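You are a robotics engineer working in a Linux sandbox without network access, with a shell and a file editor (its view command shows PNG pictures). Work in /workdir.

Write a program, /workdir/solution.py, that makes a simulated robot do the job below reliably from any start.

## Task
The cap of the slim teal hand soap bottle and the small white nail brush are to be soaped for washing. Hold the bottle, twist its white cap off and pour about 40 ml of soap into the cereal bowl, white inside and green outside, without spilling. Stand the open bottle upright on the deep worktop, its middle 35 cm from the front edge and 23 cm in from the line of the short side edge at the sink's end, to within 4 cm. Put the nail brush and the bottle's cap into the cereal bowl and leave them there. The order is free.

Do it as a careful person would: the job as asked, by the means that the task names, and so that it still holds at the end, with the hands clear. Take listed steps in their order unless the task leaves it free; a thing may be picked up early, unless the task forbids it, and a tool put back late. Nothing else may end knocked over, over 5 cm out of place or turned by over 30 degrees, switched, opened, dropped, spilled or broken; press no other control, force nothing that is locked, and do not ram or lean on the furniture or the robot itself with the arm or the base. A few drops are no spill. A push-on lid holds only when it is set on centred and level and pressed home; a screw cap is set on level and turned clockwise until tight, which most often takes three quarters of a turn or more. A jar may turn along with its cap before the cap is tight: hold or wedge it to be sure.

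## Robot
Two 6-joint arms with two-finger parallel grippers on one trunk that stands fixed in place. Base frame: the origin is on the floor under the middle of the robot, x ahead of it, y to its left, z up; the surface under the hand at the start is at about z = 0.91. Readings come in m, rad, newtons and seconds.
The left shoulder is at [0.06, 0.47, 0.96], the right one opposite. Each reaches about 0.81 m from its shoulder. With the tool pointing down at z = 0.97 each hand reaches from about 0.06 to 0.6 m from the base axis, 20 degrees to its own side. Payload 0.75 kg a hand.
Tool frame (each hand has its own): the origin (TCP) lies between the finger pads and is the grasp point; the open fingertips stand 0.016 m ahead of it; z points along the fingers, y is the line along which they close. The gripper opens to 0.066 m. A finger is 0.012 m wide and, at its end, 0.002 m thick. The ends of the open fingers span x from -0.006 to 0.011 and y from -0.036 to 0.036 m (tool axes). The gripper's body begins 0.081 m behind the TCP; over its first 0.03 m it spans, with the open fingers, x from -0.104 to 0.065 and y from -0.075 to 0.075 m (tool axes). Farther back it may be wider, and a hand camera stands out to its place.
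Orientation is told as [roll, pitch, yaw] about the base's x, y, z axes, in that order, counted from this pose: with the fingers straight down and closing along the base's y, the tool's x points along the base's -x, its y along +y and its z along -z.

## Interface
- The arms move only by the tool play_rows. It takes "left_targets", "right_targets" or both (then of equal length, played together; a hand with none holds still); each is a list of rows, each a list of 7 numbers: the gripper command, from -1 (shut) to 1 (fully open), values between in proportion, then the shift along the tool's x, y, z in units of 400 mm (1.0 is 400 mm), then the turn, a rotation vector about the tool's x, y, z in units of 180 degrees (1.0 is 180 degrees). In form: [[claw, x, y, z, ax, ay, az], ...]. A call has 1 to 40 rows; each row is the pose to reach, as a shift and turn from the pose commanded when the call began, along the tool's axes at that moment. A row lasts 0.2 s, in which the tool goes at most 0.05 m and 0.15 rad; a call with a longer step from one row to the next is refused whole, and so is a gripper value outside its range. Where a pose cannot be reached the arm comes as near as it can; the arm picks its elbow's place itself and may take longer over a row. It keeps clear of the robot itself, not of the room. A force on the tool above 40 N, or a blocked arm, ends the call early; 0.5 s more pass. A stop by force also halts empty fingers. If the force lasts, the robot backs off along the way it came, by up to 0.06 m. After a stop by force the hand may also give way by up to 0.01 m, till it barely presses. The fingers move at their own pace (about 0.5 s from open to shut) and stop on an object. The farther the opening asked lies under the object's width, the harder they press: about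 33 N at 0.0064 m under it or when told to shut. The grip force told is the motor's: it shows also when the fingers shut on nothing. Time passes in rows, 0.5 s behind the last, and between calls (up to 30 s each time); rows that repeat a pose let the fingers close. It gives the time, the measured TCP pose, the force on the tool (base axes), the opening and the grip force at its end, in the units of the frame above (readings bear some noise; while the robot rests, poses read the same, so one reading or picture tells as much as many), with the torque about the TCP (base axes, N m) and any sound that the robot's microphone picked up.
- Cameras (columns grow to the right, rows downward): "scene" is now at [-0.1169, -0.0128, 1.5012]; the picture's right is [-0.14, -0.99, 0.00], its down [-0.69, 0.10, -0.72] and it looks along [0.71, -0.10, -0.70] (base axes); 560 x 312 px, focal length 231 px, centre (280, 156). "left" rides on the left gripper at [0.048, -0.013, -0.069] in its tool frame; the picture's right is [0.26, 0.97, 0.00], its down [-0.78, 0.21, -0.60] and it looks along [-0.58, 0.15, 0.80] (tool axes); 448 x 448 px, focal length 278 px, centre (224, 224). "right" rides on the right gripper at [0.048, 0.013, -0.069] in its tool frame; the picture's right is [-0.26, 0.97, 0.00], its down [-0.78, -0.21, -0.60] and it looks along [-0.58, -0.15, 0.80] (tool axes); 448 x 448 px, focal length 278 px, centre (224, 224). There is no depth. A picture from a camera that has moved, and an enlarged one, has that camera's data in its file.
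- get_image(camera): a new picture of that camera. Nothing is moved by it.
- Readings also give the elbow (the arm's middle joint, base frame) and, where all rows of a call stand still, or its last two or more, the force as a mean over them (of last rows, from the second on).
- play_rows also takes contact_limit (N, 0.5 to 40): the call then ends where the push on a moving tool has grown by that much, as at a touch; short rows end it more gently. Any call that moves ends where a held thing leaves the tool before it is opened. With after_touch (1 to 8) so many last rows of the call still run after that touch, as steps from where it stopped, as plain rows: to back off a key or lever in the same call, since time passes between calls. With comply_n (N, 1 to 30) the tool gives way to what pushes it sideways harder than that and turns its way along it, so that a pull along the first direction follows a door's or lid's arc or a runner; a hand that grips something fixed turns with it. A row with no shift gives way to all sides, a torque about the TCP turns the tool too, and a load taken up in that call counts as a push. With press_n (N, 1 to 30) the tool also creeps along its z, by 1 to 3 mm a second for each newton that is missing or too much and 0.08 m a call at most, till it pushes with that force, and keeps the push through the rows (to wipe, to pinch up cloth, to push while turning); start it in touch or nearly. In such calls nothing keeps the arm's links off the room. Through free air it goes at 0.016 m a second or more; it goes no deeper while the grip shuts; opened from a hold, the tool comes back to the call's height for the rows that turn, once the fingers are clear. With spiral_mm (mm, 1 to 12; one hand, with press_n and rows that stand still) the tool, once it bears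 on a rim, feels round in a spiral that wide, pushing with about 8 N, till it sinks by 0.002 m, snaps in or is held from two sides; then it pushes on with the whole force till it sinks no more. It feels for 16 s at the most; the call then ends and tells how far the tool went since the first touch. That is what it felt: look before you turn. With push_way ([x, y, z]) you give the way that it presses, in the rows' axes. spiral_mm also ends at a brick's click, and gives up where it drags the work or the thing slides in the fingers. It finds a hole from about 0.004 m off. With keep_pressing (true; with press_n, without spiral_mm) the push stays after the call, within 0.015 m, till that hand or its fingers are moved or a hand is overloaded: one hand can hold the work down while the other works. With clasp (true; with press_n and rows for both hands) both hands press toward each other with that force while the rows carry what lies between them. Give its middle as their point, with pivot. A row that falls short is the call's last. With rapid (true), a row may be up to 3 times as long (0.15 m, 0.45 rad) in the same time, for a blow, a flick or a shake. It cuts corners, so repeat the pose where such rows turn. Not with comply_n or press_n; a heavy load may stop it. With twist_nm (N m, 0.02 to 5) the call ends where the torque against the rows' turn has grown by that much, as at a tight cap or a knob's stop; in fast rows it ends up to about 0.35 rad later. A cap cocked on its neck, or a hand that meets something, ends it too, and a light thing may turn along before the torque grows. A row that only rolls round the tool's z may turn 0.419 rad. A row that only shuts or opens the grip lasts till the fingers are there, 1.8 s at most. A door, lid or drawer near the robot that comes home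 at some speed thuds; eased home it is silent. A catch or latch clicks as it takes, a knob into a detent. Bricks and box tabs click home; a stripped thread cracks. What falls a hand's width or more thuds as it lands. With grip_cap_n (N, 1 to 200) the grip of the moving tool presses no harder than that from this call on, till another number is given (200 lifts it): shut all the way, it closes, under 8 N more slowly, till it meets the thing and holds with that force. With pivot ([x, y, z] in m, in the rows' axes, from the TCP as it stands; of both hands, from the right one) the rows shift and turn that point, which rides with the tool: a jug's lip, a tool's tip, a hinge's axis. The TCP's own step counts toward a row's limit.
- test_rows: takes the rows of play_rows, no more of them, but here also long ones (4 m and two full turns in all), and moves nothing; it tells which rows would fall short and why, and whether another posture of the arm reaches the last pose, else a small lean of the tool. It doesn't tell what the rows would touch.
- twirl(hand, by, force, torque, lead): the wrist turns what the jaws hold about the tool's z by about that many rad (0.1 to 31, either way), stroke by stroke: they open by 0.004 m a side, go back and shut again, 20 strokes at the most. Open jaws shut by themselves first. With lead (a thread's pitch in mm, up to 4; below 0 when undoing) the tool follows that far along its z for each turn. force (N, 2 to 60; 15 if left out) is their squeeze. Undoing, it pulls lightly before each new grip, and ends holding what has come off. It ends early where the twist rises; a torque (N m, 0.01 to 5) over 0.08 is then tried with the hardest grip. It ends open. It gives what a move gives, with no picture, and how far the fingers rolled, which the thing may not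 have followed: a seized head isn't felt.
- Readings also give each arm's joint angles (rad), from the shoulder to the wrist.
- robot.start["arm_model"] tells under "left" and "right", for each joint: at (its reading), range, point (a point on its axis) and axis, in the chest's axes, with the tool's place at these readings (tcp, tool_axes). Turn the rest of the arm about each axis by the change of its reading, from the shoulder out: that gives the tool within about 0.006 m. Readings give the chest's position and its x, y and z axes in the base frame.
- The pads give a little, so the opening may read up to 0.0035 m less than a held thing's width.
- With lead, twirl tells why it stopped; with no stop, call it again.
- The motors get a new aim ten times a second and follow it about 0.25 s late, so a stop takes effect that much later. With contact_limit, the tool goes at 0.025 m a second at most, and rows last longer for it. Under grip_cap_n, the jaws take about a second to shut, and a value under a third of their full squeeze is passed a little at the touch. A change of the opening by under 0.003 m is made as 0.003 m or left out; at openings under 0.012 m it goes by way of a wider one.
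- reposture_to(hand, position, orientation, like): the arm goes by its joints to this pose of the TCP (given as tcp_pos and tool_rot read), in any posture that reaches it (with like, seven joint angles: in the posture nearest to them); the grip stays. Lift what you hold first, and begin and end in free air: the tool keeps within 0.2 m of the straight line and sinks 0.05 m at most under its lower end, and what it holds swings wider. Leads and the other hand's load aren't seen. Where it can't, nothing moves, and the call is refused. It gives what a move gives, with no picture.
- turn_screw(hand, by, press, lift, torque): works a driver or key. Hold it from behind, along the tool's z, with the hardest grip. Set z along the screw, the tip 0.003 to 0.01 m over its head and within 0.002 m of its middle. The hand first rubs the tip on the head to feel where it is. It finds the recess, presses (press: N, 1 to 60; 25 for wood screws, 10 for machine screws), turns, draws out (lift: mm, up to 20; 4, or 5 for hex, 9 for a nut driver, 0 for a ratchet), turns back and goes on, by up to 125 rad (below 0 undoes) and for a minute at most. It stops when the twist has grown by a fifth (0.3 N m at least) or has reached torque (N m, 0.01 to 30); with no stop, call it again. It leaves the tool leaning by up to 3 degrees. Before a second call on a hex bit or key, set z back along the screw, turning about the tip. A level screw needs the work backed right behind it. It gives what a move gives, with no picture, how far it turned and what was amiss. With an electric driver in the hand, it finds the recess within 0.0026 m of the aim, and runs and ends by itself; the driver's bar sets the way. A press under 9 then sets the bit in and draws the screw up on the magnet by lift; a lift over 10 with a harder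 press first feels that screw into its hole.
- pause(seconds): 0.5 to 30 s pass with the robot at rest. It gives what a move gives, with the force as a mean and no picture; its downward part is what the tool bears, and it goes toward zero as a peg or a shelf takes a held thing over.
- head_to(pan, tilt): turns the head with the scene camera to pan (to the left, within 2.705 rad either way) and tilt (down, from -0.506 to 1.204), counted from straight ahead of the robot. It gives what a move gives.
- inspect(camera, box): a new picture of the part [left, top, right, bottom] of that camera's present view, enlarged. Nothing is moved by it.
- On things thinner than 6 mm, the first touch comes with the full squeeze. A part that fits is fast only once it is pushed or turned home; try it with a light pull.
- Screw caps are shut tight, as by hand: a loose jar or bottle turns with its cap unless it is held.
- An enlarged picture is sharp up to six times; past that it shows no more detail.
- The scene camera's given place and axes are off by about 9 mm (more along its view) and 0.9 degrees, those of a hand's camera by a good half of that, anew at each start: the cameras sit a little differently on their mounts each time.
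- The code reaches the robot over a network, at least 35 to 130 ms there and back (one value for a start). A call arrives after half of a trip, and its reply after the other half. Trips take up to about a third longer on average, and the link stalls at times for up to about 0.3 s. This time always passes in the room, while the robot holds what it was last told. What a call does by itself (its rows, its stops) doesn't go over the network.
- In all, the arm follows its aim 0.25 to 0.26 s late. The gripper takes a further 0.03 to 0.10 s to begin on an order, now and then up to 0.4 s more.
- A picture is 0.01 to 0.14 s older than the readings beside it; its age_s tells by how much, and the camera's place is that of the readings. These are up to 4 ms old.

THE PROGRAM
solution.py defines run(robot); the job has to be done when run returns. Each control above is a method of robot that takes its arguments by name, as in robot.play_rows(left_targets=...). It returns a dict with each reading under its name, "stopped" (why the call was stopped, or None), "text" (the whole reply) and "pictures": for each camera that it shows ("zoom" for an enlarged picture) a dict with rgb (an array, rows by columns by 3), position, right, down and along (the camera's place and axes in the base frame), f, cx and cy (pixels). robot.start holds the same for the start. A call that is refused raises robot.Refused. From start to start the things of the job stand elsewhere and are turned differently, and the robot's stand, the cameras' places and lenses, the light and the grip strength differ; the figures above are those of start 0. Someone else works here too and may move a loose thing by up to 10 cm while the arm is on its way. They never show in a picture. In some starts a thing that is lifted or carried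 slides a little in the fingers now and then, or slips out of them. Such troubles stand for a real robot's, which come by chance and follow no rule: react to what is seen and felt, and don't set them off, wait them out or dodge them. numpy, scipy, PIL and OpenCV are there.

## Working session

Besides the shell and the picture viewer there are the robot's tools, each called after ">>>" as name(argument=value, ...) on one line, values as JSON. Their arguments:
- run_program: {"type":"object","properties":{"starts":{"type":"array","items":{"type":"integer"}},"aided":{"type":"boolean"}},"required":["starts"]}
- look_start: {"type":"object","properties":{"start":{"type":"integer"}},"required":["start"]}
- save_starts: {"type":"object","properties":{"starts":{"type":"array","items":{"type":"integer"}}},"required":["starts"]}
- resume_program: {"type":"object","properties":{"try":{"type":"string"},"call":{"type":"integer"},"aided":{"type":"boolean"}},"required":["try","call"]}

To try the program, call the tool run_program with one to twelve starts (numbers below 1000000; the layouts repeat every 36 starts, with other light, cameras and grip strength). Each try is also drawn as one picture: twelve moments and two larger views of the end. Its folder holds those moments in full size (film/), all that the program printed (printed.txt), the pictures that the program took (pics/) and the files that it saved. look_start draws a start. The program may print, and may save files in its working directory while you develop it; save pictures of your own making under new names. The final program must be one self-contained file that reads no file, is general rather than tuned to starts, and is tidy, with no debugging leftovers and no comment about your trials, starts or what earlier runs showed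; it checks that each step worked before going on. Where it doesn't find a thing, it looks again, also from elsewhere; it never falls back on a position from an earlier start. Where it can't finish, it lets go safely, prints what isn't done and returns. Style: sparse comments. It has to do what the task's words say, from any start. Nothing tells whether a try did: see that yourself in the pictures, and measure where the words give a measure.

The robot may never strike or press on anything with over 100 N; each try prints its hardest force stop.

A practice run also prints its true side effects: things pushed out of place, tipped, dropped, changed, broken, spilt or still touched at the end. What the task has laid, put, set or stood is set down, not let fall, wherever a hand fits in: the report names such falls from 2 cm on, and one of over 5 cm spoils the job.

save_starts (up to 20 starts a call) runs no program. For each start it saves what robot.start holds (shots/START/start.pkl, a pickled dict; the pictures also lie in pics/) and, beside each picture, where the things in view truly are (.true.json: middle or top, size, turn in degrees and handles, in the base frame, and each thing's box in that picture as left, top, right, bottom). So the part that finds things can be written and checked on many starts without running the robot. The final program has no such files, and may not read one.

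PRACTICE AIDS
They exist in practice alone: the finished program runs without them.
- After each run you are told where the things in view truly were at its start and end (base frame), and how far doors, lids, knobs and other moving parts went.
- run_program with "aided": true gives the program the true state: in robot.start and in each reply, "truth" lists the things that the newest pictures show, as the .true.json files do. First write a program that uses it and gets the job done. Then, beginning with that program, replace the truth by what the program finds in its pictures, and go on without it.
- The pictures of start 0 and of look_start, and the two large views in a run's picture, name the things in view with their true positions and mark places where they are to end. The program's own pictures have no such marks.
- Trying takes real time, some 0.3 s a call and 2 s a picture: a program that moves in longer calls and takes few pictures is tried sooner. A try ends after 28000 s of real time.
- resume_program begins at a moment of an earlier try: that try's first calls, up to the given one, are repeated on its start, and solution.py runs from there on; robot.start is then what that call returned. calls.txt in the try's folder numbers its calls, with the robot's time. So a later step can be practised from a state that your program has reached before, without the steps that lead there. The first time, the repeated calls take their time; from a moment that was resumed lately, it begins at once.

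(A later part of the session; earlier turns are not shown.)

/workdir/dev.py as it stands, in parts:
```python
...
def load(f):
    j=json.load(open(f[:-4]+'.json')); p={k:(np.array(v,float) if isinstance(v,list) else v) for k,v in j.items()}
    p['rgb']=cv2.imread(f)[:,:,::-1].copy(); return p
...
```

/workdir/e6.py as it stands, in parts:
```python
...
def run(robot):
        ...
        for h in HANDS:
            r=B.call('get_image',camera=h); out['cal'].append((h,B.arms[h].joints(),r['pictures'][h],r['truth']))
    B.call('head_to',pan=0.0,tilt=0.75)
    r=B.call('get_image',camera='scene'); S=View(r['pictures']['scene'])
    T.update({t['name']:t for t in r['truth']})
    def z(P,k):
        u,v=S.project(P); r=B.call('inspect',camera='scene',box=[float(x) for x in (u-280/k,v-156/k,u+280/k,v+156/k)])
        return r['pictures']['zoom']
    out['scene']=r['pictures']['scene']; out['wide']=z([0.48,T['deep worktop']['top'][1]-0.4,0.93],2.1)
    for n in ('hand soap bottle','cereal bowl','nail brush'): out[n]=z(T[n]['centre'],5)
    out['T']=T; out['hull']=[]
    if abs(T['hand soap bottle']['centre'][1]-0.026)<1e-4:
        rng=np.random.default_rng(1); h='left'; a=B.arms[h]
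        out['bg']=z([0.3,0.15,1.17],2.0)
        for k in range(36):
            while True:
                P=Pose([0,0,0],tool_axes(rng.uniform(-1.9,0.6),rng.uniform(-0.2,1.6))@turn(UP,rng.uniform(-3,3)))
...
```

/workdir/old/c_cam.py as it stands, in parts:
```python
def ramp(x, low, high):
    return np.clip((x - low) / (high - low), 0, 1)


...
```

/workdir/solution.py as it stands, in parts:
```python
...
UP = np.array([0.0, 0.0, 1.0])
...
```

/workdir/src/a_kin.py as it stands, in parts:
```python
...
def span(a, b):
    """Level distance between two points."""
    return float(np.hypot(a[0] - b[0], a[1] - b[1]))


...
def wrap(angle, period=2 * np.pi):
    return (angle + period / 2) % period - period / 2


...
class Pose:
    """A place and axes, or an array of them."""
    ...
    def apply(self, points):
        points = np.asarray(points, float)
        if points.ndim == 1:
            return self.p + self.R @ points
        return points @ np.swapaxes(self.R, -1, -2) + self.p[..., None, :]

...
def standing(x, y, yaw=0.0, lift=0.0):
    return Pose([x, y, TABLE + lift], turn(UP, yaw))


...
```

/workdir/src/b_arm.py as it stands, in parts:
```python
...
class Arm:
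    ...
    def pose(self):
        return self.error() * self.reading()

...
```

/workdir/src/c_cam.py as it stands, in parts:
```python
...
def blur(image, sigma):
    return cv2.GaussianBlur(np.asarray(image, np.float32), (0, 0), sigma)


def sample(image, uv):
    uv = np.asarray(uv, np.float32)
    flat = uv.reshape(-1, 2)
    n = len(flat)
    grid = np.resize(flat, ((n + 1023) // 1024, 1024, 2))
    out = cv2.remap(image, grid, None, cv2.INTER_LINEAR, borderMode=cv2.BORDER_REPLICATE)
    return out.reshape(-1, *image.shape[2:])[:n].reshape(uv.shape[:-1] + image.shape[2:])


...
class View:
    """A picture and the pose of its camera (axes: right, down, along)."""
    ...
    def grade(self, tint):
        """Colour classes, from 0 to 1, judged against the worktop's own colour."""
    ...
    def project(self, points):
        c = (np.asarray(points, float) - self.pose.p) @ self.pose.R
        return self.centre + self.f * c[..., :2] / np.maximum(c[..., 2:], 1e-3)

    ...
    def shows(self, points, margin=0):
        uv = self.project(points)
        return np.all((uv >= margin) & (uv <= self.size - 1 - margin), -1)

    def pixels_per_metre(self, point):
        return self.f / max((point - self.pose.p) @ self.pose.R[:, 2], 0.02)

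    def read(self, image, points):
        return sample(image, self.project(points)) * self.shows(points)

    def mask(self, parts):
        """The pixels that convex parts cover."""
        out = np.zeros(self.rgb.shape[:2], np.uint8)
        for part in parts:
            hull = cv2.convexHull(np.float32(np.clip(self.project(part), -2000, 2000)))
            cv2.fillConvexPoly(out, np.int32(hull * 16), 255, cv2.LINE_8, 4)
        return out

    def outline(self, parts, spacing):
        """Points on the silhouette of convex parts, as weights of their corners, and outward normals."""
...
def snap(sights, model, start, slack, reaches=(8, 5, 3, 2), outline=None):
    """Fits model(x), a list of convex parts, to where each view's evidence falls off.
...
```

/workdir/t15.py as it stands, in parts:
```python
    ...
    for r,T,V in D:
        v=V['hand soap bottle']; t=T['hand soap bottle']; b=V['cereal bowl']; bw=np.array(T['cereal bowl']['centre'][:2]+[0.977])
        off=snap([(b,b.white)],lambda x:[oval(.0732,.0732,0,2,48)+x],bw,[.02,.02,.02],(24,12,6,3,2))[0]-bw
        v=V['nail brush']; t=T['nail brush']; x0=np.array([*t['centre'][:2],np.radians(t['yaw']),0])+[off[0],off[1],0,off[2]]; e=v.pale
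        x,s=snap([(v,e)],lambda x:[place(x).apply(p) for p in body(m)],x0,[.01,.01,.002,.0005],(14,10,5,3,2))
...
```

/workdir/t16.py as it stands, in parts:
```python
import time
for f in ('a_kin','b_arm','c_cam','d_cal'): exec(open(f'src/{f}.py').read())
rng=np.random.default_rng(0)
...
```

View /workdir/runs/009_start0/film.png

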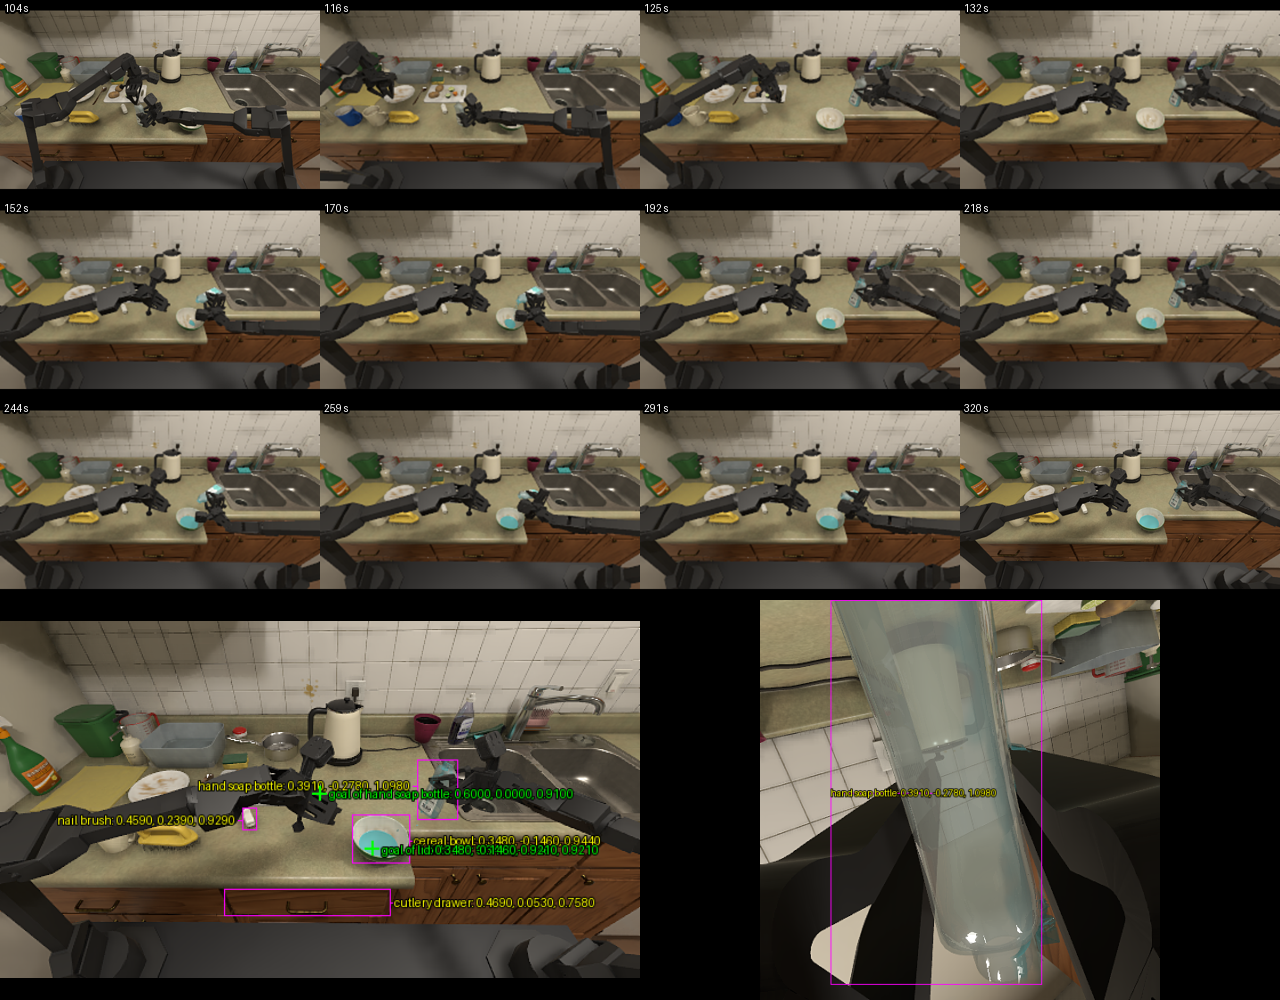

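```bash
cd /workdir && cat e2.py; for r in 004 005 006 007 008; do echo $r; ls runs/${r}_start0/pics/*.png | xargs -n1 basename | tr '\n' ' '; done; cat mont.py; cat runs/008_start0/solution.py | sed -n '/^def run/,$p'
```

```text
def run(robot):
    A=Arms(robot)
    A.note(robot.head_to(pan=0.0,tilt=0.72))
    A.scene=A.note(robot.get_image(camera='scene'))['pictures']['scene']
    b=truth(A,'hand soap bottle'); B=np.array(b['centre']); yaw=np.radians(30)
    G=Pose([B[0],B[1],1.0],tool_axes(yaw,0.35))
    pre=G.backed(0.09).shifted([0,0,0.02])
    A.reposture('right',pre.shifted([0,0,0.06]))
    A.move('right',pre); A.settle('right',pre); say(A,'pre','right')
    robot.get_image(camera='right'); zoom(A,pre.backed(0.05).p,3)
    A.move('right',G.backed(0.04),step=0.015); A.settle('right',G.backed(0.04)); robot.get_image(camera='right')
    A.move('right',G,step=0.01); A.settle('right',G); say(A,'at','right')
    robot.get_image(camera='right'); zoom(A,G.p,4)
    A.set_grip('right',0); zoom(A,G.p,4); say(A,'shut','right'); robot.get_image(camera='right')
    S=Pose([0.36,0.12,1.0],tool_axes(np.radians(60),0.35))
    A.move('right',G.shifted([0,0,0.04]),step=0.015); zoom(A,G.p,3); say(A,'lift','right')
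    A.move('right',S.shifted([0,0,0.04]),step=0.025); zoom(A,S.p,3);say(A,'over','right')
    print(A.move('right',S.shifted([0,0,-0.01]),step=0.005,contact_limit=6)); zoom(A,S.p,3);say(A,'down','right')
    L=np.array(truth(A,'lid')['centre'])
    C=Pose(L+[0,0,0.007],tool_axes(np.radians(-50-90),np.pi/2))
    A.move('left',C.shifted([0,0,0.06])); A.settle('left',C.shifted([0,0,0.06])); say(A,'above')
    robot.get_image(camera='left'); zoom(A,L,3)
    A.move('left',C.shifted([0,0,0.025])); A.settle('left',C.shifted([0,0,0.025]));robot.get_image(camera='left')
    A.move('left',C,step=0.008); A.settle('left',C); say(A,'oncap')
    robot.get_image(camera='left'); zoom(A,L,5);robot.get_image(camera='right')
004
000_left.png 000_right.png 000_scene.png 004_scene.png 005_zoom.png 006_zoom.png 007_zoom.png 008_zoom.png 010_right.png 011_zoom.png 014_left.png 015_scene.png 005
000_left.png 000_right.png 000_scene.png 002_scene.png 009_right.png 010_zoom.png 016_right.png 022_right.png 023_zoom.png 025_zoom.png 026_right.png 028_zoom.png 031_zoom.png 033_zoom.png 037_left.png 038_zoom.png 042_left.png 048_left.png 049_zoom.png 050_right.png 006
052_right.png 054_scene.png 057_zoom.png 058_left.png 007
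053_right.png 055_scene.png 061_zoom.png 063_left.png 069_zoom.png 071_left.png 077_zoom.png 080_left.png 086_zoom.png 088_left.png 094_zoom.png 097_left.png 103_zoom.png 105_left.png 111_zoom.png 114_left.png 008
119_scene.png 123_zoom.png 124_left.png 125_right.png 128_zoom.png 132_right.png 135_zoom.png 136_right.png 138_zoom.png 139_right.png 141_zoom.png 142_right.png 144_zoom.png 145_right.png 147_zoom.png 149_right.png 151_zoom.png 152_right.png 154_zoom.png 155_right.png 157_zoom.png 158_right.png 160_zoom.png 161_right.png 163_zoom.png 164_right.png 167_zoom.png 168_right.png 170_zoom.png 171_right.png 174_zoom.png 175_right.png 177_zoom.png 178_right.png import sys,cv2,numpy as np
def mont(files,out,cols=3,scale=1.0):
    ims=[cv2.imread(f) for f in files]
    ims=[cv2.resize(i,None,fx=scale,fy=scale,interpolation=cv2.INTER_CUBIC if scale>1 else cv2.INTER_AREA) for i in ims]
    h=max(i.shape[0] for i in ims); w=max(i.shape[1] for i in ims)
    rows=(len(ims)+cols-1)//cols
    M=np.zeros((rows*h,cols*w,3),np.uint8)
    for k,i in enumerate(ims):
        i=i.copy()
        lab='/'.join(files[k].split('/')[-3:])
        cv2.putText(i,lab,(3,12),0,0.4,(0,255,255),1)
        M[k//cols*h:k//cols*h+i.shape[0],k%cols*w:k%cols*w+i.shape[1]]=i
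    cv2.imwrite(out,M)
if __name__=='__main__':
    mont(sys.argv[4:],sys.argv[1],int(sys.argv[2]),float(sys.argv[3]))
def run(robot):
    robot.start=robot.pause(seconds=0.5)
    A=Arms(robot); A.grip['right']=-1
    A.scene=A.note(robot.get_image(camera='scene'))['pictures']['scene']
    L=np.array([0.36,0.118,1.068])
    c=A.command['left']
    A.move('left',c.shifted([0,0,-0.012]))
    A.set_grip('left',0); say(A,'shut','left')
    A.move('left',c.shifted([0,0,0.04]),step=0.008); zoom(A,L,5); say(A,'lifted','left'); robot.get_image(camera='left'); robot.get_image(camera='right')
    A.move('left',Pose([0.3,0.4,1.16],c.R)); zoom(A,L,6)
    W=np.array([0.348,-0.146,0.978])
    lipB=np.array([0,0,0.072])
    G=A.pose('right'); 
    yaw=np.radians(35); R0=tool_axes(yaw,0.35); lip=R0.T@lipB
    A.move('right',G.shifted([0,0,0.12]))
    side=heading(yaw+np.pi/2)
    def at(t,h):
        R=turn(heading(yaw),-t)@R0
        return Pose(W-0.015*side+[0,0,h]-R@lip,R)
    A.move('right',at(0,0.22)); A.settle('right',at(0,0.21),0.004)
    off=A.command['right'].p-A.pose('right').p
    robot.get_image(camera='right')
    for d in (30,50,60,66,70,74,78,81,84,87):
        t=np.radians(d); h=0.045+0.165*np.cos(t)
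        A.move('right',at(t,h).shifted(off),angle=0.06,step=0.015)
        zoom(A,W+[0,0,0.02],3); robot.get_image(camera='right'); 
        b=truth(A,'hand soap bottle');print(d,A.state['time_s'],b['centre'],b['tilt'],np.round(A.pose('right').p-at(t,h).p,4),np.round(np.degrees(np.arccos((A.pose('right').R@R0.T)[2,2])),1))
    for k in range(3):
        A.note(robot.pause(seconds=3)); zoom(A,W+[0,0,0.02],3); robot.get_image(camera='right')
    A.move('right',*[at(np.radians(d),0.045+0.165*np.cos(np.radians(d))).shifted(off) for d in (70,50,25,0)])
    zoom(A,W+[0,0,-0.03],6); robot.get_image(camera='right'); say(A,'end')
```

```bash
cd /workdir && p=runs/005_start0/pics; python3 mont.py v/a.png 4 0.9 $p/009_right.png $p/016_right.png $p/022_right.png $p/026_right.png $p/037_left.png $p/042_left.png $p/048_left.png $p/050_right.png runs/007_start0/pics/063_left.png runs/008_start0/pics/124_left.png runs/008_start0/pics/125_right.png runs/008_start0/pics/164_right.png; p=runs/008_start0/pics; python3 mont.py v/b.png 3 1 runs/005_start0/pics/033_zoom.png runs/005_start0/pics/049_zoom.png $p/123_zoom.png $p/128_zoom.png $p/163_zoom.png $p/177_zoom.png  runs/009_start0/pics/{139,160,179,143,163,183}_zoom.png
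```

```text
(no output)
```

View /workdir/v/a.png

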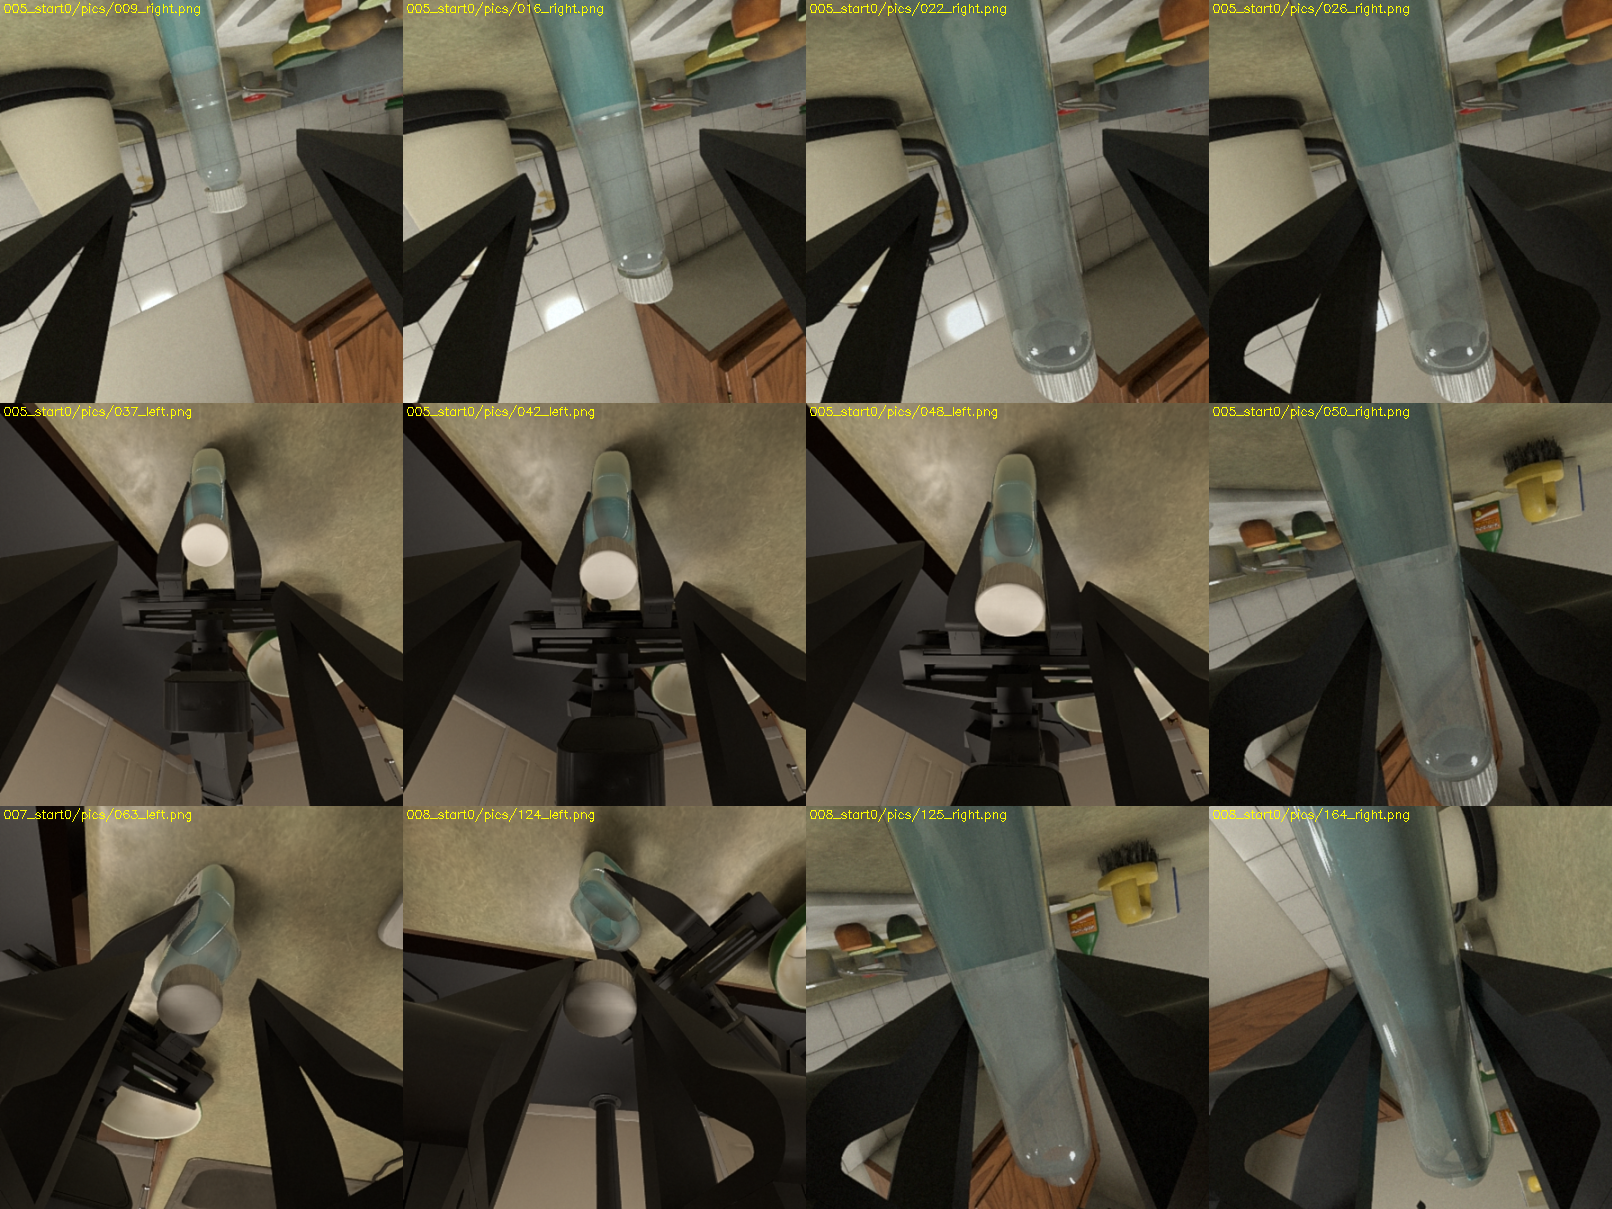

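View /workdir/v/b.png

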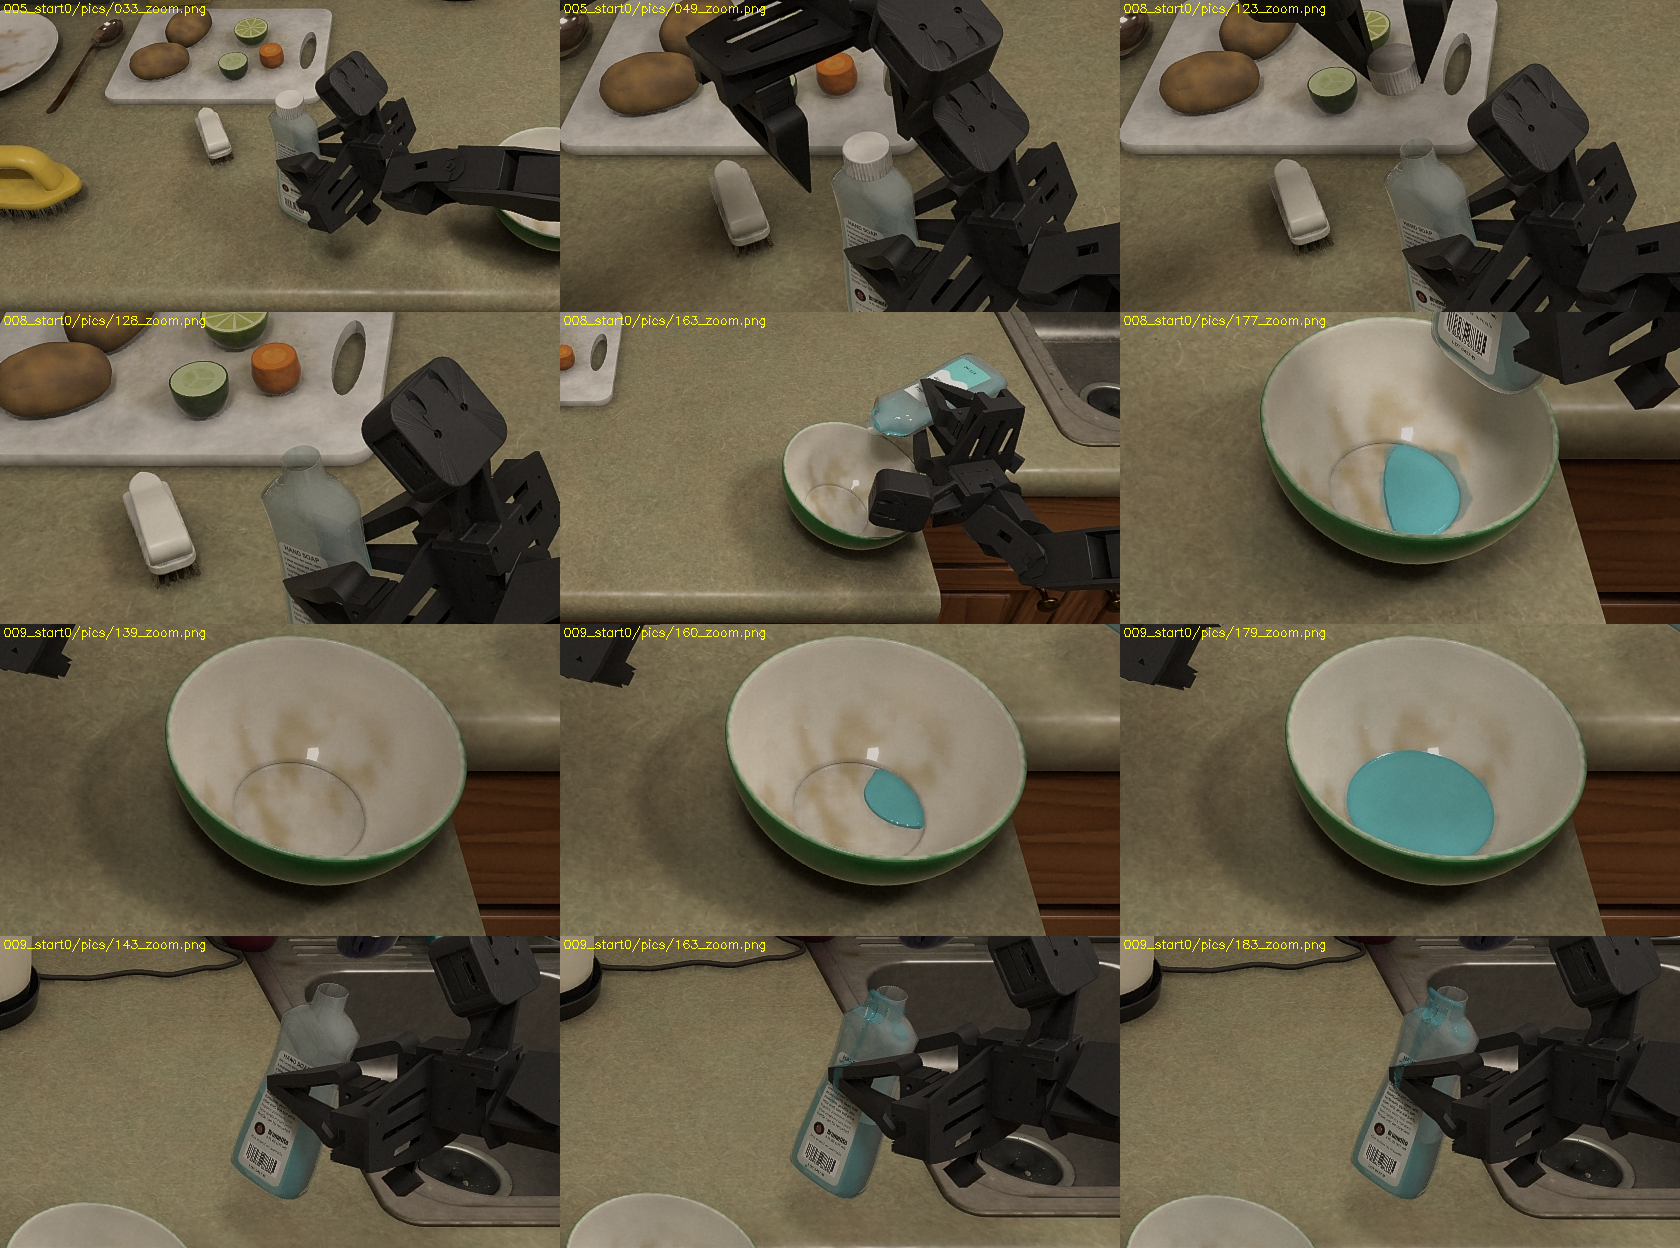

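```bash
cd /workdir && cat > src/e_things.py <<'EOF'


# ---------------------------------------------------------------- the things of the job

def ring(a, b, z, power=2.0, n=24):
    t = np.arange(n) * 2 * np.pi / n
    c, s = np.cos(t), np.sin(t)
    return np.stack([a * np.sign(c) * np.abs(c) ** (2 / power),
                     b * np.sign(s) * np.abs(s) ** (2 / power), np.full(n, z)], 1)


# Half width, half thickness and height of the bottle's sections.
BOTTLE_SECTIONS = [(0.0263, 0.0138, 0.0), (0.0298, 0.017, 0.008), (0.0272, 0.016, 0.05),
                   (0.0226, 0.0134, 0.1), (0.0249, 0.0138, 0.132), (0.0145, 0.0129, 0.146)]
BOTTLE_RINGS = [ring(*section, 3.0) for section in BOTTLE_SECTIONS]
BOTTLE_PARTS = [np.vstack(BOTTLE_RINGS[a:b]) for a, b in ((0, 3), (2, 4), (3, 5), (4, 6))]
BOTTLE_BALLS = [(x, 0, z, 0.016) for x in (-0.013, 0.013) for z in np.linspace(0.016, 0.128, 7)] + [(0, 0, 0.151, 0.015)]
LIP = np.array([0.0, 0.0, 0.162])

CAP_RADIUS, CAP_HEIGHT, CAP_SEAT = 0.0135, 0.015, Pose([0, 0, 0.15])
CAP_PARTS = [np.vstack([ring(CAP_RADIUS, CAP_RADIUS, z) for z in (0, CAP_HEIGHT)])]
CAP_BALLS = [(x, y, 0.0075, 0.008) for x, y, _ in ring(0.007, 0.007, 0, n=6)]

BRUSH_PARTS = [np.vstack([ring(0.036, 0.014, 0.012, 8), ring(0.036, 0.014, 0.019, 8), ring(0.0297, 0.0107, 0.0347, 5)])]
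BRUSH_BALLS = [(x, 0, z, 0.014) for x in (-0.024, -0.008, 0.008, 0.024) for z in (0.014, 0.024)]

# Radius and height along the inside of the bowl.
BOWL_WALL = np.array([(0.0, 0.0107), (0.034, 0.0107), (0.0379, 0.0151), (0.0425, 0.0187), (0.049, 0.0235),
                      (0.0522, 0.0272), (0.0635, 0.043), (0.0705, 0.058), (0.0732, 0.067)])
RIM_RADIUS, RIM_HEIGHT = BOWL_WALL[-1]
BOWL_PARTS = [ring(RIM_RADIUS, RIM_RADIUS, RIM_HEIGHT, n=48)]


class Thing:
    """A shape for the eyes, balls for the planner, and where it is: standing free or in a hand."""

    def __init__(self, name, parts, balls, turns, evidence):
        self.name, self.parts, self.balls = name, parts, np.array(balls, float).reshape(-1, 4)
        self.yaws, self.evidence = np.arange(turns) * np.pi / turns, evidence
        self.middle = np.vstack(parts).mean(0)
        self.pose = self.hand = self.hold = None

    def parts_at(self, pose):
        return [pose.apply(part) for part in self.parts]


def grid(low, high, step):
    """Level points that cover a rectangle, by rows of x and columns of y."""
    x, y = np.meshgrid(*[np.arange(low[k], high[k] + step / 2, step) for k in (0, 1)], indexing="ij")
    return np.stack([x, y, np.zeros_like(x)], -1)


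def search(view, evidence, open_view, thing, centre, reach, step, yaws):
    """The standing pose near centre whose silhouette has evidence within it and none around it, and a score."""
    if not view.shows(centre + thing.middle, -view.size[0] / 3):
        return 0.0, None
    soft = max(0.5 * step * view.pixels_per_metre(centre), 0.5)
    layers = blur(np.dstack([evidence * open_view, open_view]), soft)
    shifts = grid([-reach] * 2, [reach] * 2, step).reshape(-1, 1, 3)
    best = 0.0, None
    for yaw in yaws:
        parts = thing.parts_at(standing(centre[0], centre[1], yaw))
        weights, normal = view.outline(parts, 0.009 * view.pixels_per_metre(centre))
        edge, outward = weights @ np.vstack(parts), normal @ view.pose.R[:, :2].T
        means = []
        for gaps in ((-0.004, -0.009), (0.005, 0.011)):
            points = np.vstack([edge + gap * outward for gap in gaps]) + shifts
            found, visible = np.moveaxis(view.read(layers, points).mean(1), -1, 0)
            means.append((found / (visible + 0.02), visible))
        score = (means[0][0] - means[1][0]) * np.sqrt(ramp(np.minimum(means[0][1], means[1][1]), 0.15, 0.8))
        k = np.argmax(score)
        if score[k] > best[0]:
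            best = float(score[k]), standing(*(centre + shifts[k, 0])[:2], yaw)
    return best


def fit_standing(view, evidence, thing, pose):
    """The standing pose whose outline lies on the edges in the view, and the share that does."""
    scale = view.pixels_per_metre(pose.p)
    x, share = snap([(view, evidence)], lambda x: thing.parts_at(standing(*x)), [*pose.p[:2], pose.yaw(), 0.0],
                    [0.01, 0.01, 0.25, 0.002], [max(r * scale, 2.0) for r in (0.006, 0.004, 0.002, 0.0015)])
    return standing(*x[:3]), share


def worktop_tint(view):
    """The commonest colour on the worktop's level in front of the robot, or None where too little shows."""
    points = grid((0.3, -0.3), (0.65, 0.5), 0.01).reshape(-1, 3) + TABLE * UP
    colours = np.log(sample(blur(view.rgb, 1.5), view.project(points[view.shows(points, 4)])) + 4)
    colours = colours[colours[:, 1] > np.log(45)]
    if len(colours) < 200:
        return None
    traits = np.column_stack([colours[:, 1] / 0.25, (colours[:, ::2] - colours[:, 1:2]) / 0.05])
    near = np.linalg.norm(traits[::8, None] - traits, axis=2) < 1
    return np.exp(np.median(colours[near[near.sum(1).argmax()]], 0)) - 4


def find_corner(view):
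    """The worktop's front corner at its right-hand end, and how clearly it shows."""
    step = 0.002
    points = grid((0.12, -0.6), (0.6, 0.6), step) + TABLE * UP
    bare, wood = view.read(view.bare, points), view.read(ramp(view.red, 0.15, 0.35), points)

    def strip(image, x0, x1, y0, y1):
        size = [int(round(d / step)) for d in (x1 - x0, y1 - y0)]
        return ndimage.shift(ndimage.uniform_filter(image, size, mode="constant"),
                             (-(x0 + x1) / 2 / step, -(y0 + y1) / 2 / step), order=1)

    contrast = bare - wood
    front = strip(contrast, 0, 0.016, 0.02, 0.3) - strip(contrast, -0.016, 0, 0.02, 0.3)
    side = strip(contrast, 0.02, 0.17, 0, 0.012) - strip(contrast, 0.02, 0.17, -0.012, 0)
    score = np.sqrt(np.maximum(front, 0) * np.maximum(side, 0)) * ramp(strip(bare, -0.01, 0.12, -0.1, -0.03), 0.6, 0.2)
    k = np.unravel_index(np.argmax(score), score.shape)
    return points[k], float(score[k])
EOF
python3 - <<'EOF'
import re
s=open('/workdir/src/c_cam.py').read()
s=s.replace("""        return sample(image, self.project(points)) * self.shows(points)
""","""        return sample(image, self.project(points), cv2.BORDER_CONSTANT)
""").replace("def sample(image, uv):","def sample(image, uv, border=cv2.BORDER_REPLICATE):").replace("""    grid = np.resize(flat, ((n + 1023) // 1024, 1024, 2))
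    out = cv2.remap(image, grid, None, cv2.INTER_LINEAR, borderMode=cv2.BORDER_REPLICATE)""","""    block = np.resize(np.clip(flat, -9999, 9999), (n // 1024 + 1, 1024, 2))
    out = cv2.remap(image, block, None, cv2.INTER_LINEAR, borderMode=border)""")
open('/workdir/src/c_cam.py','w').write(s)
EOF
cat > t17.py <<'EOF'
import pickle,glob,time,json
for f in ('a_kin','c_cam','d_cal','e_things'): exec(open(f'src/{f}.py').read())
np.set_printoptions(suppress=True,linewidth=170,precision=1)
def mk(d):
    v=View.__new__(View); v.__dict__.update(d); v.pose=Pose(*v.pose); return v
D=[(r,T,{k:mk(d) for k,d in V.items()}) for r,T,V in pickle.load(open('sc.pkl','rb'))]
TH={'hand soap bottle':Thing('b',BOTTLE_PARTS+[CAP_SEAT.apply(CAP_PARTS[0])],BOTTLE_BALLS,4,lambda v:.6*v.pale+.4*v.teal),
 'cereal bowl':Thing('w',BOWL_PARTS,[],1,lambda v:v.white),'nail brush':Thing('n',BRUSH_PARTS,BRUSH_BALLS,8,lambda v:v.white)}
if __name__=='__main__':
  for r,T,V in D:
    tint=worktop_tint(V['scene'])
    for v in V.values(): v.grade(tint)
    cor=np.array(T['deep worktop']['top'])-[.39,.65,0]
    c,s=find_corner(V['wide']); c2,s2=find_corner(V['scene'])
    print(r,tint,'corner',(c-cor)[:2]*1000,round(s,2),(c2-cor)[:2]*1000,round(s2,2))
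    w=V['wide']; op=np.ones(w.rgb.shape[:2],np.float32)
    for n in ('cereal bowl','hand soap bottle','nail brush'):
        th=TH[n]; t0=time.time()
        res=[search(w,th.evidence(w),op,th,p,0.064,0.008,th.yaws) for p in (grid((0.04,0.04),(0.44,0.56),0.13)+cor).reshape(-1,3)]
        res=sorted([x for x in res if x[1]],key=lambda x:-x[0]); s,P=res[0]
        nxt=next(x for x in res if span(x[1].p,P.p)>0.05)
        t1=time.time()-t0
        z=V[n]; s2,P2=search(z,th.evidence(z),np.ones(z.rgb.shape[:2],np.float32),th,P.p,0.012,0.003,np.arange(12)*np.pi/12 if len(th.yaws)>1 else [0])
        P3,sh=fit_standing(z,th.evidence(z),th,P2)
        t=T[n]; print('   ',n[:10],'coarse %.2f (next %.2f at %s)'%(s,nxt[0],(nxt[1].p-cor)[:2]*100),(P.p-t['centre'])[:2]*1000,'fine %.2f'%s2,(P3.p-t['centre'])[:2]*1000,round(np.degrees(wrap(P3.yaw()-np.radians(t['yaw']),np.pi)),1),'share %.2f  %.2fs'%(sh,t1))
        op=op*(cv2.dilate(w.mask(th.parts_at(P)),np.ones((5,5)))==0)
EOF
python3 t17.py
```

```text
runs/011_start10 [163.5 155.5 121.2] corner [-10.  -6.] 1.66 [-12.  -6.] 1.66
    cereal bow coarse 0.70 (next 0.27 at [30.  35.6]) [14. -2.] fine 0.80 [ 8.5 -4.5] 78.4 share 0.86  0.08s
    hand soap  coarse 0.48 (next 0.25 at [23.4 28.4]) [13. -5.] fine 0.64 [10.5 -3.6] 0.7 share 0.66  0.33s
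    nail brush coarse 0.68 (next 0.51 at [30.  58.4]) [17.  2.] fine 0.77 [13.8  0.4] 0.7 share 0.70  0.27s
runs/011_start13 [170.2 158.2 117.2] corner [-16.  -2.] 1.69 [-16.  -2.] 1.6
    cereal bow coarse 0.75 (next 0.32 at [28.4 54.4]) [ 9. -5.] fine 0.86 [ 4.4 -0.2] -33.8 share 0.99  0.09s
    hand soap  coarse 0.58 (next 0.36 at [36.6 24.4]) [8. 1.] fine 0.74 [10.5 -0.6] -10.2 share 0.89  0.33s
    nail brush coarse 0.62 (next 0.57 at [43.  60.8]) [9. 1.] fine 0.74 [11.2  1.4] -0.7 share 0.79  0.25s
runs/011_start19 [148.5 139.4 106.1] corner [-14.  12.] 1.67 [-14.  10.] 1.57
    cereal bow coarse 0.75 (next 0.30 at [27.6 53.6]) [ 6. 10.] fine 0.87 [7.4 8.7] -56.1 share 1.00  0.08s
    hand soap  coarse 0.45 (next 0.20 at [17.8 45.4]) [-6.  2.] fine 0.65 [-1.6  7. ] 0.0 share 0.97  0.33s
    nail brush coarse 0.69 (next 0.56 at [41.4 60. ]) [3. 4.] fine 0.76 [3.7 4.4] 0.1 share 0.70  0.27s
runs/011_start28 [153.7 140.9 105.2] corner [-22.  -4.] 1.68 [-22.  -6.] 1.59
    cereal bow coarse 0.72 (next 0.29 at [27.6 42.2]) [ 5. -6.] fine 0.75 [-0.9 -3.9] 63.9 share 1.00  0.09s
    hand soap  coarse 0.49 (next 0.16 at [13.  23.4]) [ 4. -3.] fine 0.62 [-0.3 -3. ] 3.6 share 0.76  0.33s
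    nail brush coarse 0.63 (next 0.54 at [29.2 58.4]) [1. 2.] fine 0.74 [ 2.8 -1.4] 0.2 share 0.79  0.25s
runs/012_start0 [125.3 114.2  84.2] corner [-18.   0.] 1.43 [-18.   0.] 1.38
    cereal bow coarse 0.70 (next 0.28 at [27.6 52.8]) [-2. -4.] fine 0.87 [ 4.  -1.9] -4.1 share 1.00  0.08s
    hand soap  coarse 0.51 (next 0.37 at [23.4 24.4]) [-1. -4.] fine 0.66 [-3.  -2.5] 0.2 share 0.97  0.31s
    nail brush coarse 0.59 (next 0.52 at [28.4 57.6]) [-7. -7.] fine 0.72 [ 1.9 -3.5] 0.7 share 0.83  0.25s
runs/012_start11 [160.6 152.2 117.7] corner [-18.   8.] 1.69 [-18.   6.] 1.56
    cereal bow coarse 0.69 (next 0.31 at [27.6 54.4]) [6. 5.] fine 0.75 [5.7 6.9] -75.4 share 0.95  0.08s
    hand soap  coarse 0.63 (next 0.28 at [21.8 23.6]) [4. 7.] fine 0.79 [3.4 7.1] 3.4 share 0.96  0.32s
    nail brush coarse 0.66 (next 0.60 at [42.2 60.8]) [5. 5.] fine 0.71 [7.8 8.3] -0.5 share 0.77  0.24s
runs/012_start14 [152.1 136.7 100.5] corner [-28.  -2.] 1.2 [-26.  -4.] 1.13
    cereal bow coarse 0.68 (next 0.29 at [26.8 52.8]) [-0. -0.] fine 0.77 [-6.5 -2. ] 85.7 share 1.00  0.08s
    hand soap  coarse 0.66 (next 0.56 at [21.  24.4]) [-3. -0.] fine 0.79 [-4.9 -1.4] -2.0 share 0.98  0.32s
    nail brush coarse 0.59 (next 0.56 at [28.4 58.4]) [1. 1.] fine 0.61 [-0.5  0.1] -1.2 share 0.75  0.26s
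runs/012_start21 [147.6 139.4 101.6] corner [-20.  -2.] 1.7 [-20.  -4.] 1.63
    cereal bow coarse 0.74 (next 0.26 at [27.6 41.4]) [-3.  1.] fine 0.85 [ 1.2 -1.7] -70.8 share 0.97  0.09s
    hand soap  coarse 0.60 (next 0.59 at [22.6 18.6]) [-5. -2.] fine 0.76 [-4.4 -2.5] 0.8 share 0.96  0.34s
    nail brush coarse 0.65 (next 0.48 at [28.4 38.2]) [-1. -3.] fine 0.71 [ 0.  -2.6] 0.1 share 0.69  0.27s
runs/012_start26 [167.  158.3 119.9] corner [-12.   6.] 1.67 [-12.   4.] 1.58
    cereal bow coarse 0.74 (next 0.29 at [28.4 43. ]) [19.  8.] fine 0.80 [12.1  5.4] -57.8 share 0.99  0.08s
    hand soap  coarse 0.56 (next 0.43 at [23.4 26. ]) [15.  6.] fine 0.69 [11.5  6.7] 1.3 share 0.93  0.33s
    nail brush coarse 0.72 (next 0.55 at [30.  59.2]) [18. 11.] fine 0.79 [14.4  8.8] -0.5 share 0.89  0.26s
runs/012_start3 [170.6 159.6 120.8] corner [-10.   4.] 1.2 [-22.   4.] 1.63
    cereal bow coarse 0.63 (next 0.27 at [27.6 53.6]) [-4.  7.] fine 0.77 [-0.7  3.6] -85.8 share 0.96  0.09s
    hand soap  coarse 0.68 (next 0.32 at [36.6 12.2]) [-43.   9.] fine 0.72 [-41.5   9.7] -3.2 share 0.58  0.33s
    nail brush coarse 0.55 (next 0.51 at [46.2 10.6]) [4. 7.] fine 0.69 [-0.1  5. ] 0.1 share 0.71  0.27s
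```

```bash
cd /workdir && cat > t18.py <<'EOF'
exec(open('t17.py').read().split("if __name__")[0])
ims=[]
for r,T,V in D:
    if r.endswith(('start3','start13','start10','start14','start21','start28')):
        tint=worktop_tint(V['scene']); z=V['hand soap bottle'].grade(tint); t=T['hand soap bottle']; th=TH['hand soap bottle']
        P=standing(*t['centre'][:2],np.radians(t['yaw'])); parts=th.parts_at(P); w,n=z.outline(parts,4); uv=w@z.project(np.vstack(parts))
        o=z.rgb[:,:,::-1].astype(np.uint8).copy()
        for p in uv: cv2.circle(o,tuple(np.int32(p+.5)),0,(0,0,255),-1)
        e=np.uint8(255*th.evidence(z))
        ims.append(np.hstack([o[:,140:420],np.dstack([e]*3)[:,140:420]]))
cv2.imwrite('v/a.png',np.vstack([np.hstack(ims[i:i+3]) for i in (0,3)]))
EOF
python3 t18.py
```

```text
(no output)
```

View /workdir/v/a.png

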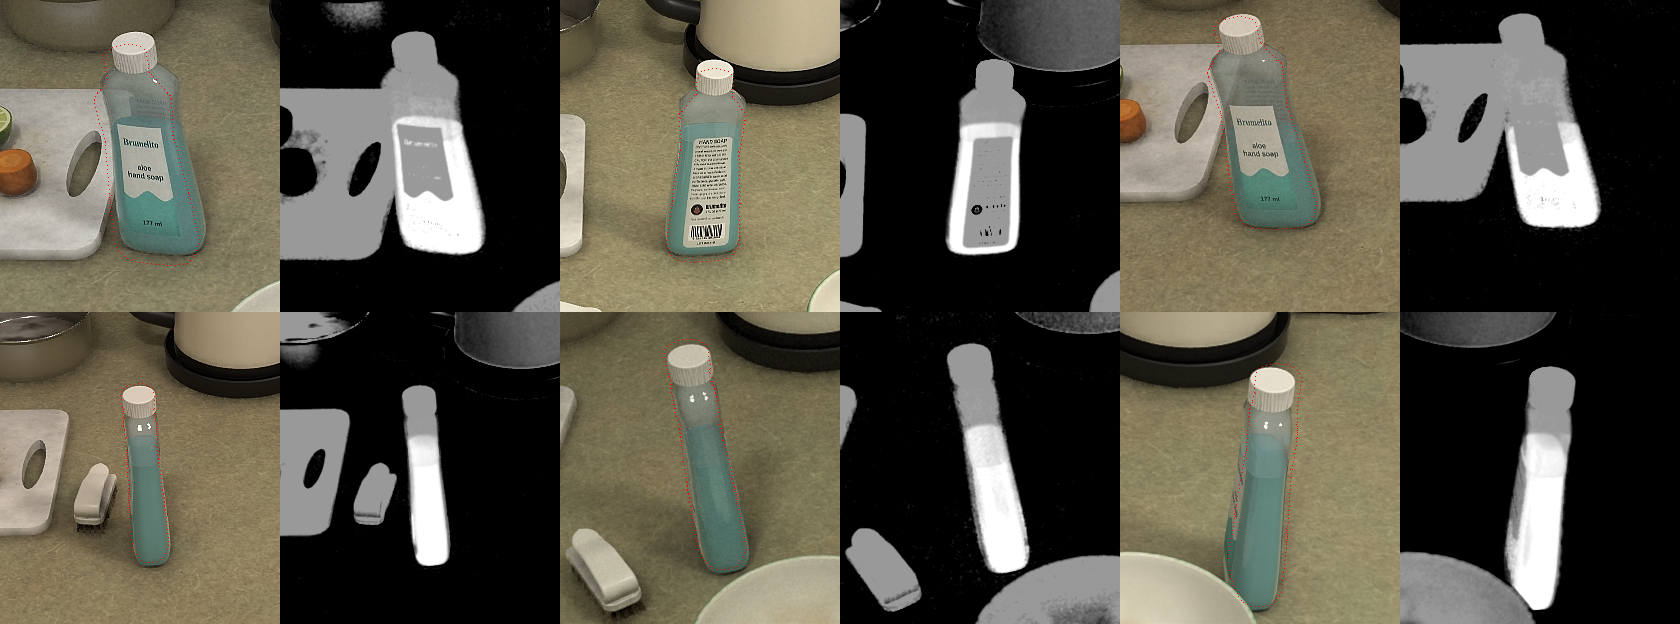

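```bash
cd /workdir && cat > t18.py <<'EOF'
exec(open('t17.py').read().split("if __name__")[0])
np.set_printoptions(precision=3)
r,T,V=D[-1]; print(r,T['hand soap bottle'],T['lid'])
tint=worktop_tint(V['scene']); th=TH['hand soap bottle']; t=T['hand soap bottle']; ims=[]
for k in ('hand soap bottle','wide'):
    z=V[k].grade(tint); P=standing(*t['centre'][:2],np.radians(t['yaw'])); parts=th.parts_at(P); w,n=z.outline(parts,2); uv=w@z.project(np.vstack(parts))
    o=cv2.resize(z.rgb[:,:,::-1].astype(np.uint8),None,fx=1.6,fy=1.6)
    for p in uv: cv2.circle(o,tuple(np.int32((p+.5)*1.6)),1,(0,0,255),-1)
    ims.append(o); print(z.pose.p,z.f,z.centre)
cv2.imwrite('v/a.png',np.hstack(ims))
EOF
python3 t18.py; tail -30 runs/012_start3/printed.txt; ls runs/012_start3
```

```text
runs/012_start3 {'name': 'hand soap bottle', 'centre': [0.529, -0.101, 0.991], 'size': [0.06, 0.033, 0.162], 'yaw': 3.0, 'tilt': 0, 'foot_top_z': [0.91, 1.072]} {'name': 'lid', 'centre': [0.529, -0.101, 1.068], 'size': [0.027, 0.027, 0.015], 'yaw': 3.0, 'tilt': 0, 'foot_top_z': [1.06, 1.075]}
[-0.115  0.     1.503] 1284.4 [122. 259.]
[-0.115  0.     1.503] 539.4 [292.8 147.8]
None [array([-0.033, -0.01 , -0.003,  0.024, -0.001, -0.028]), array([-0.037, -0.008, -0.005,  0.023,  0.002, -0.031])]
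None [array([-0.023, -0.006, -0.003,  0.02 ,  0.023, -0.014]), array([-0.017, -0.006, -0.003,  0.016,  0.018, -0.013])]
None [array([-0.021, -0.006, -0.002,  0.052,  0.004, -0.041]), array([-0.016, -0.006, -0.002,  0.047,  0.   , -0.036])]
None [array([ 0.039, -0.08 , -0.123,  0.41 ,  0.518,  0.252]), array([ 0.053, -0.091, -0.147,  0.699,  0.609,  0.064])]
None [array([ 0.094, -0.092, -0.136,  1.977, -0.025, -1.528]), array([ 0.112, -0.104, -0.16 , -0.986,  1.128,  1.507])]
None [array([-0.073, -0.029,  0.212,  3.067, -2.426, -2.845]), array([-0.122, -0.015,  0.156,  0.065, -0.584,  0.283])]
calls.txt
film
film.png
log.pkl
pics
printed.txt
solution.py
```

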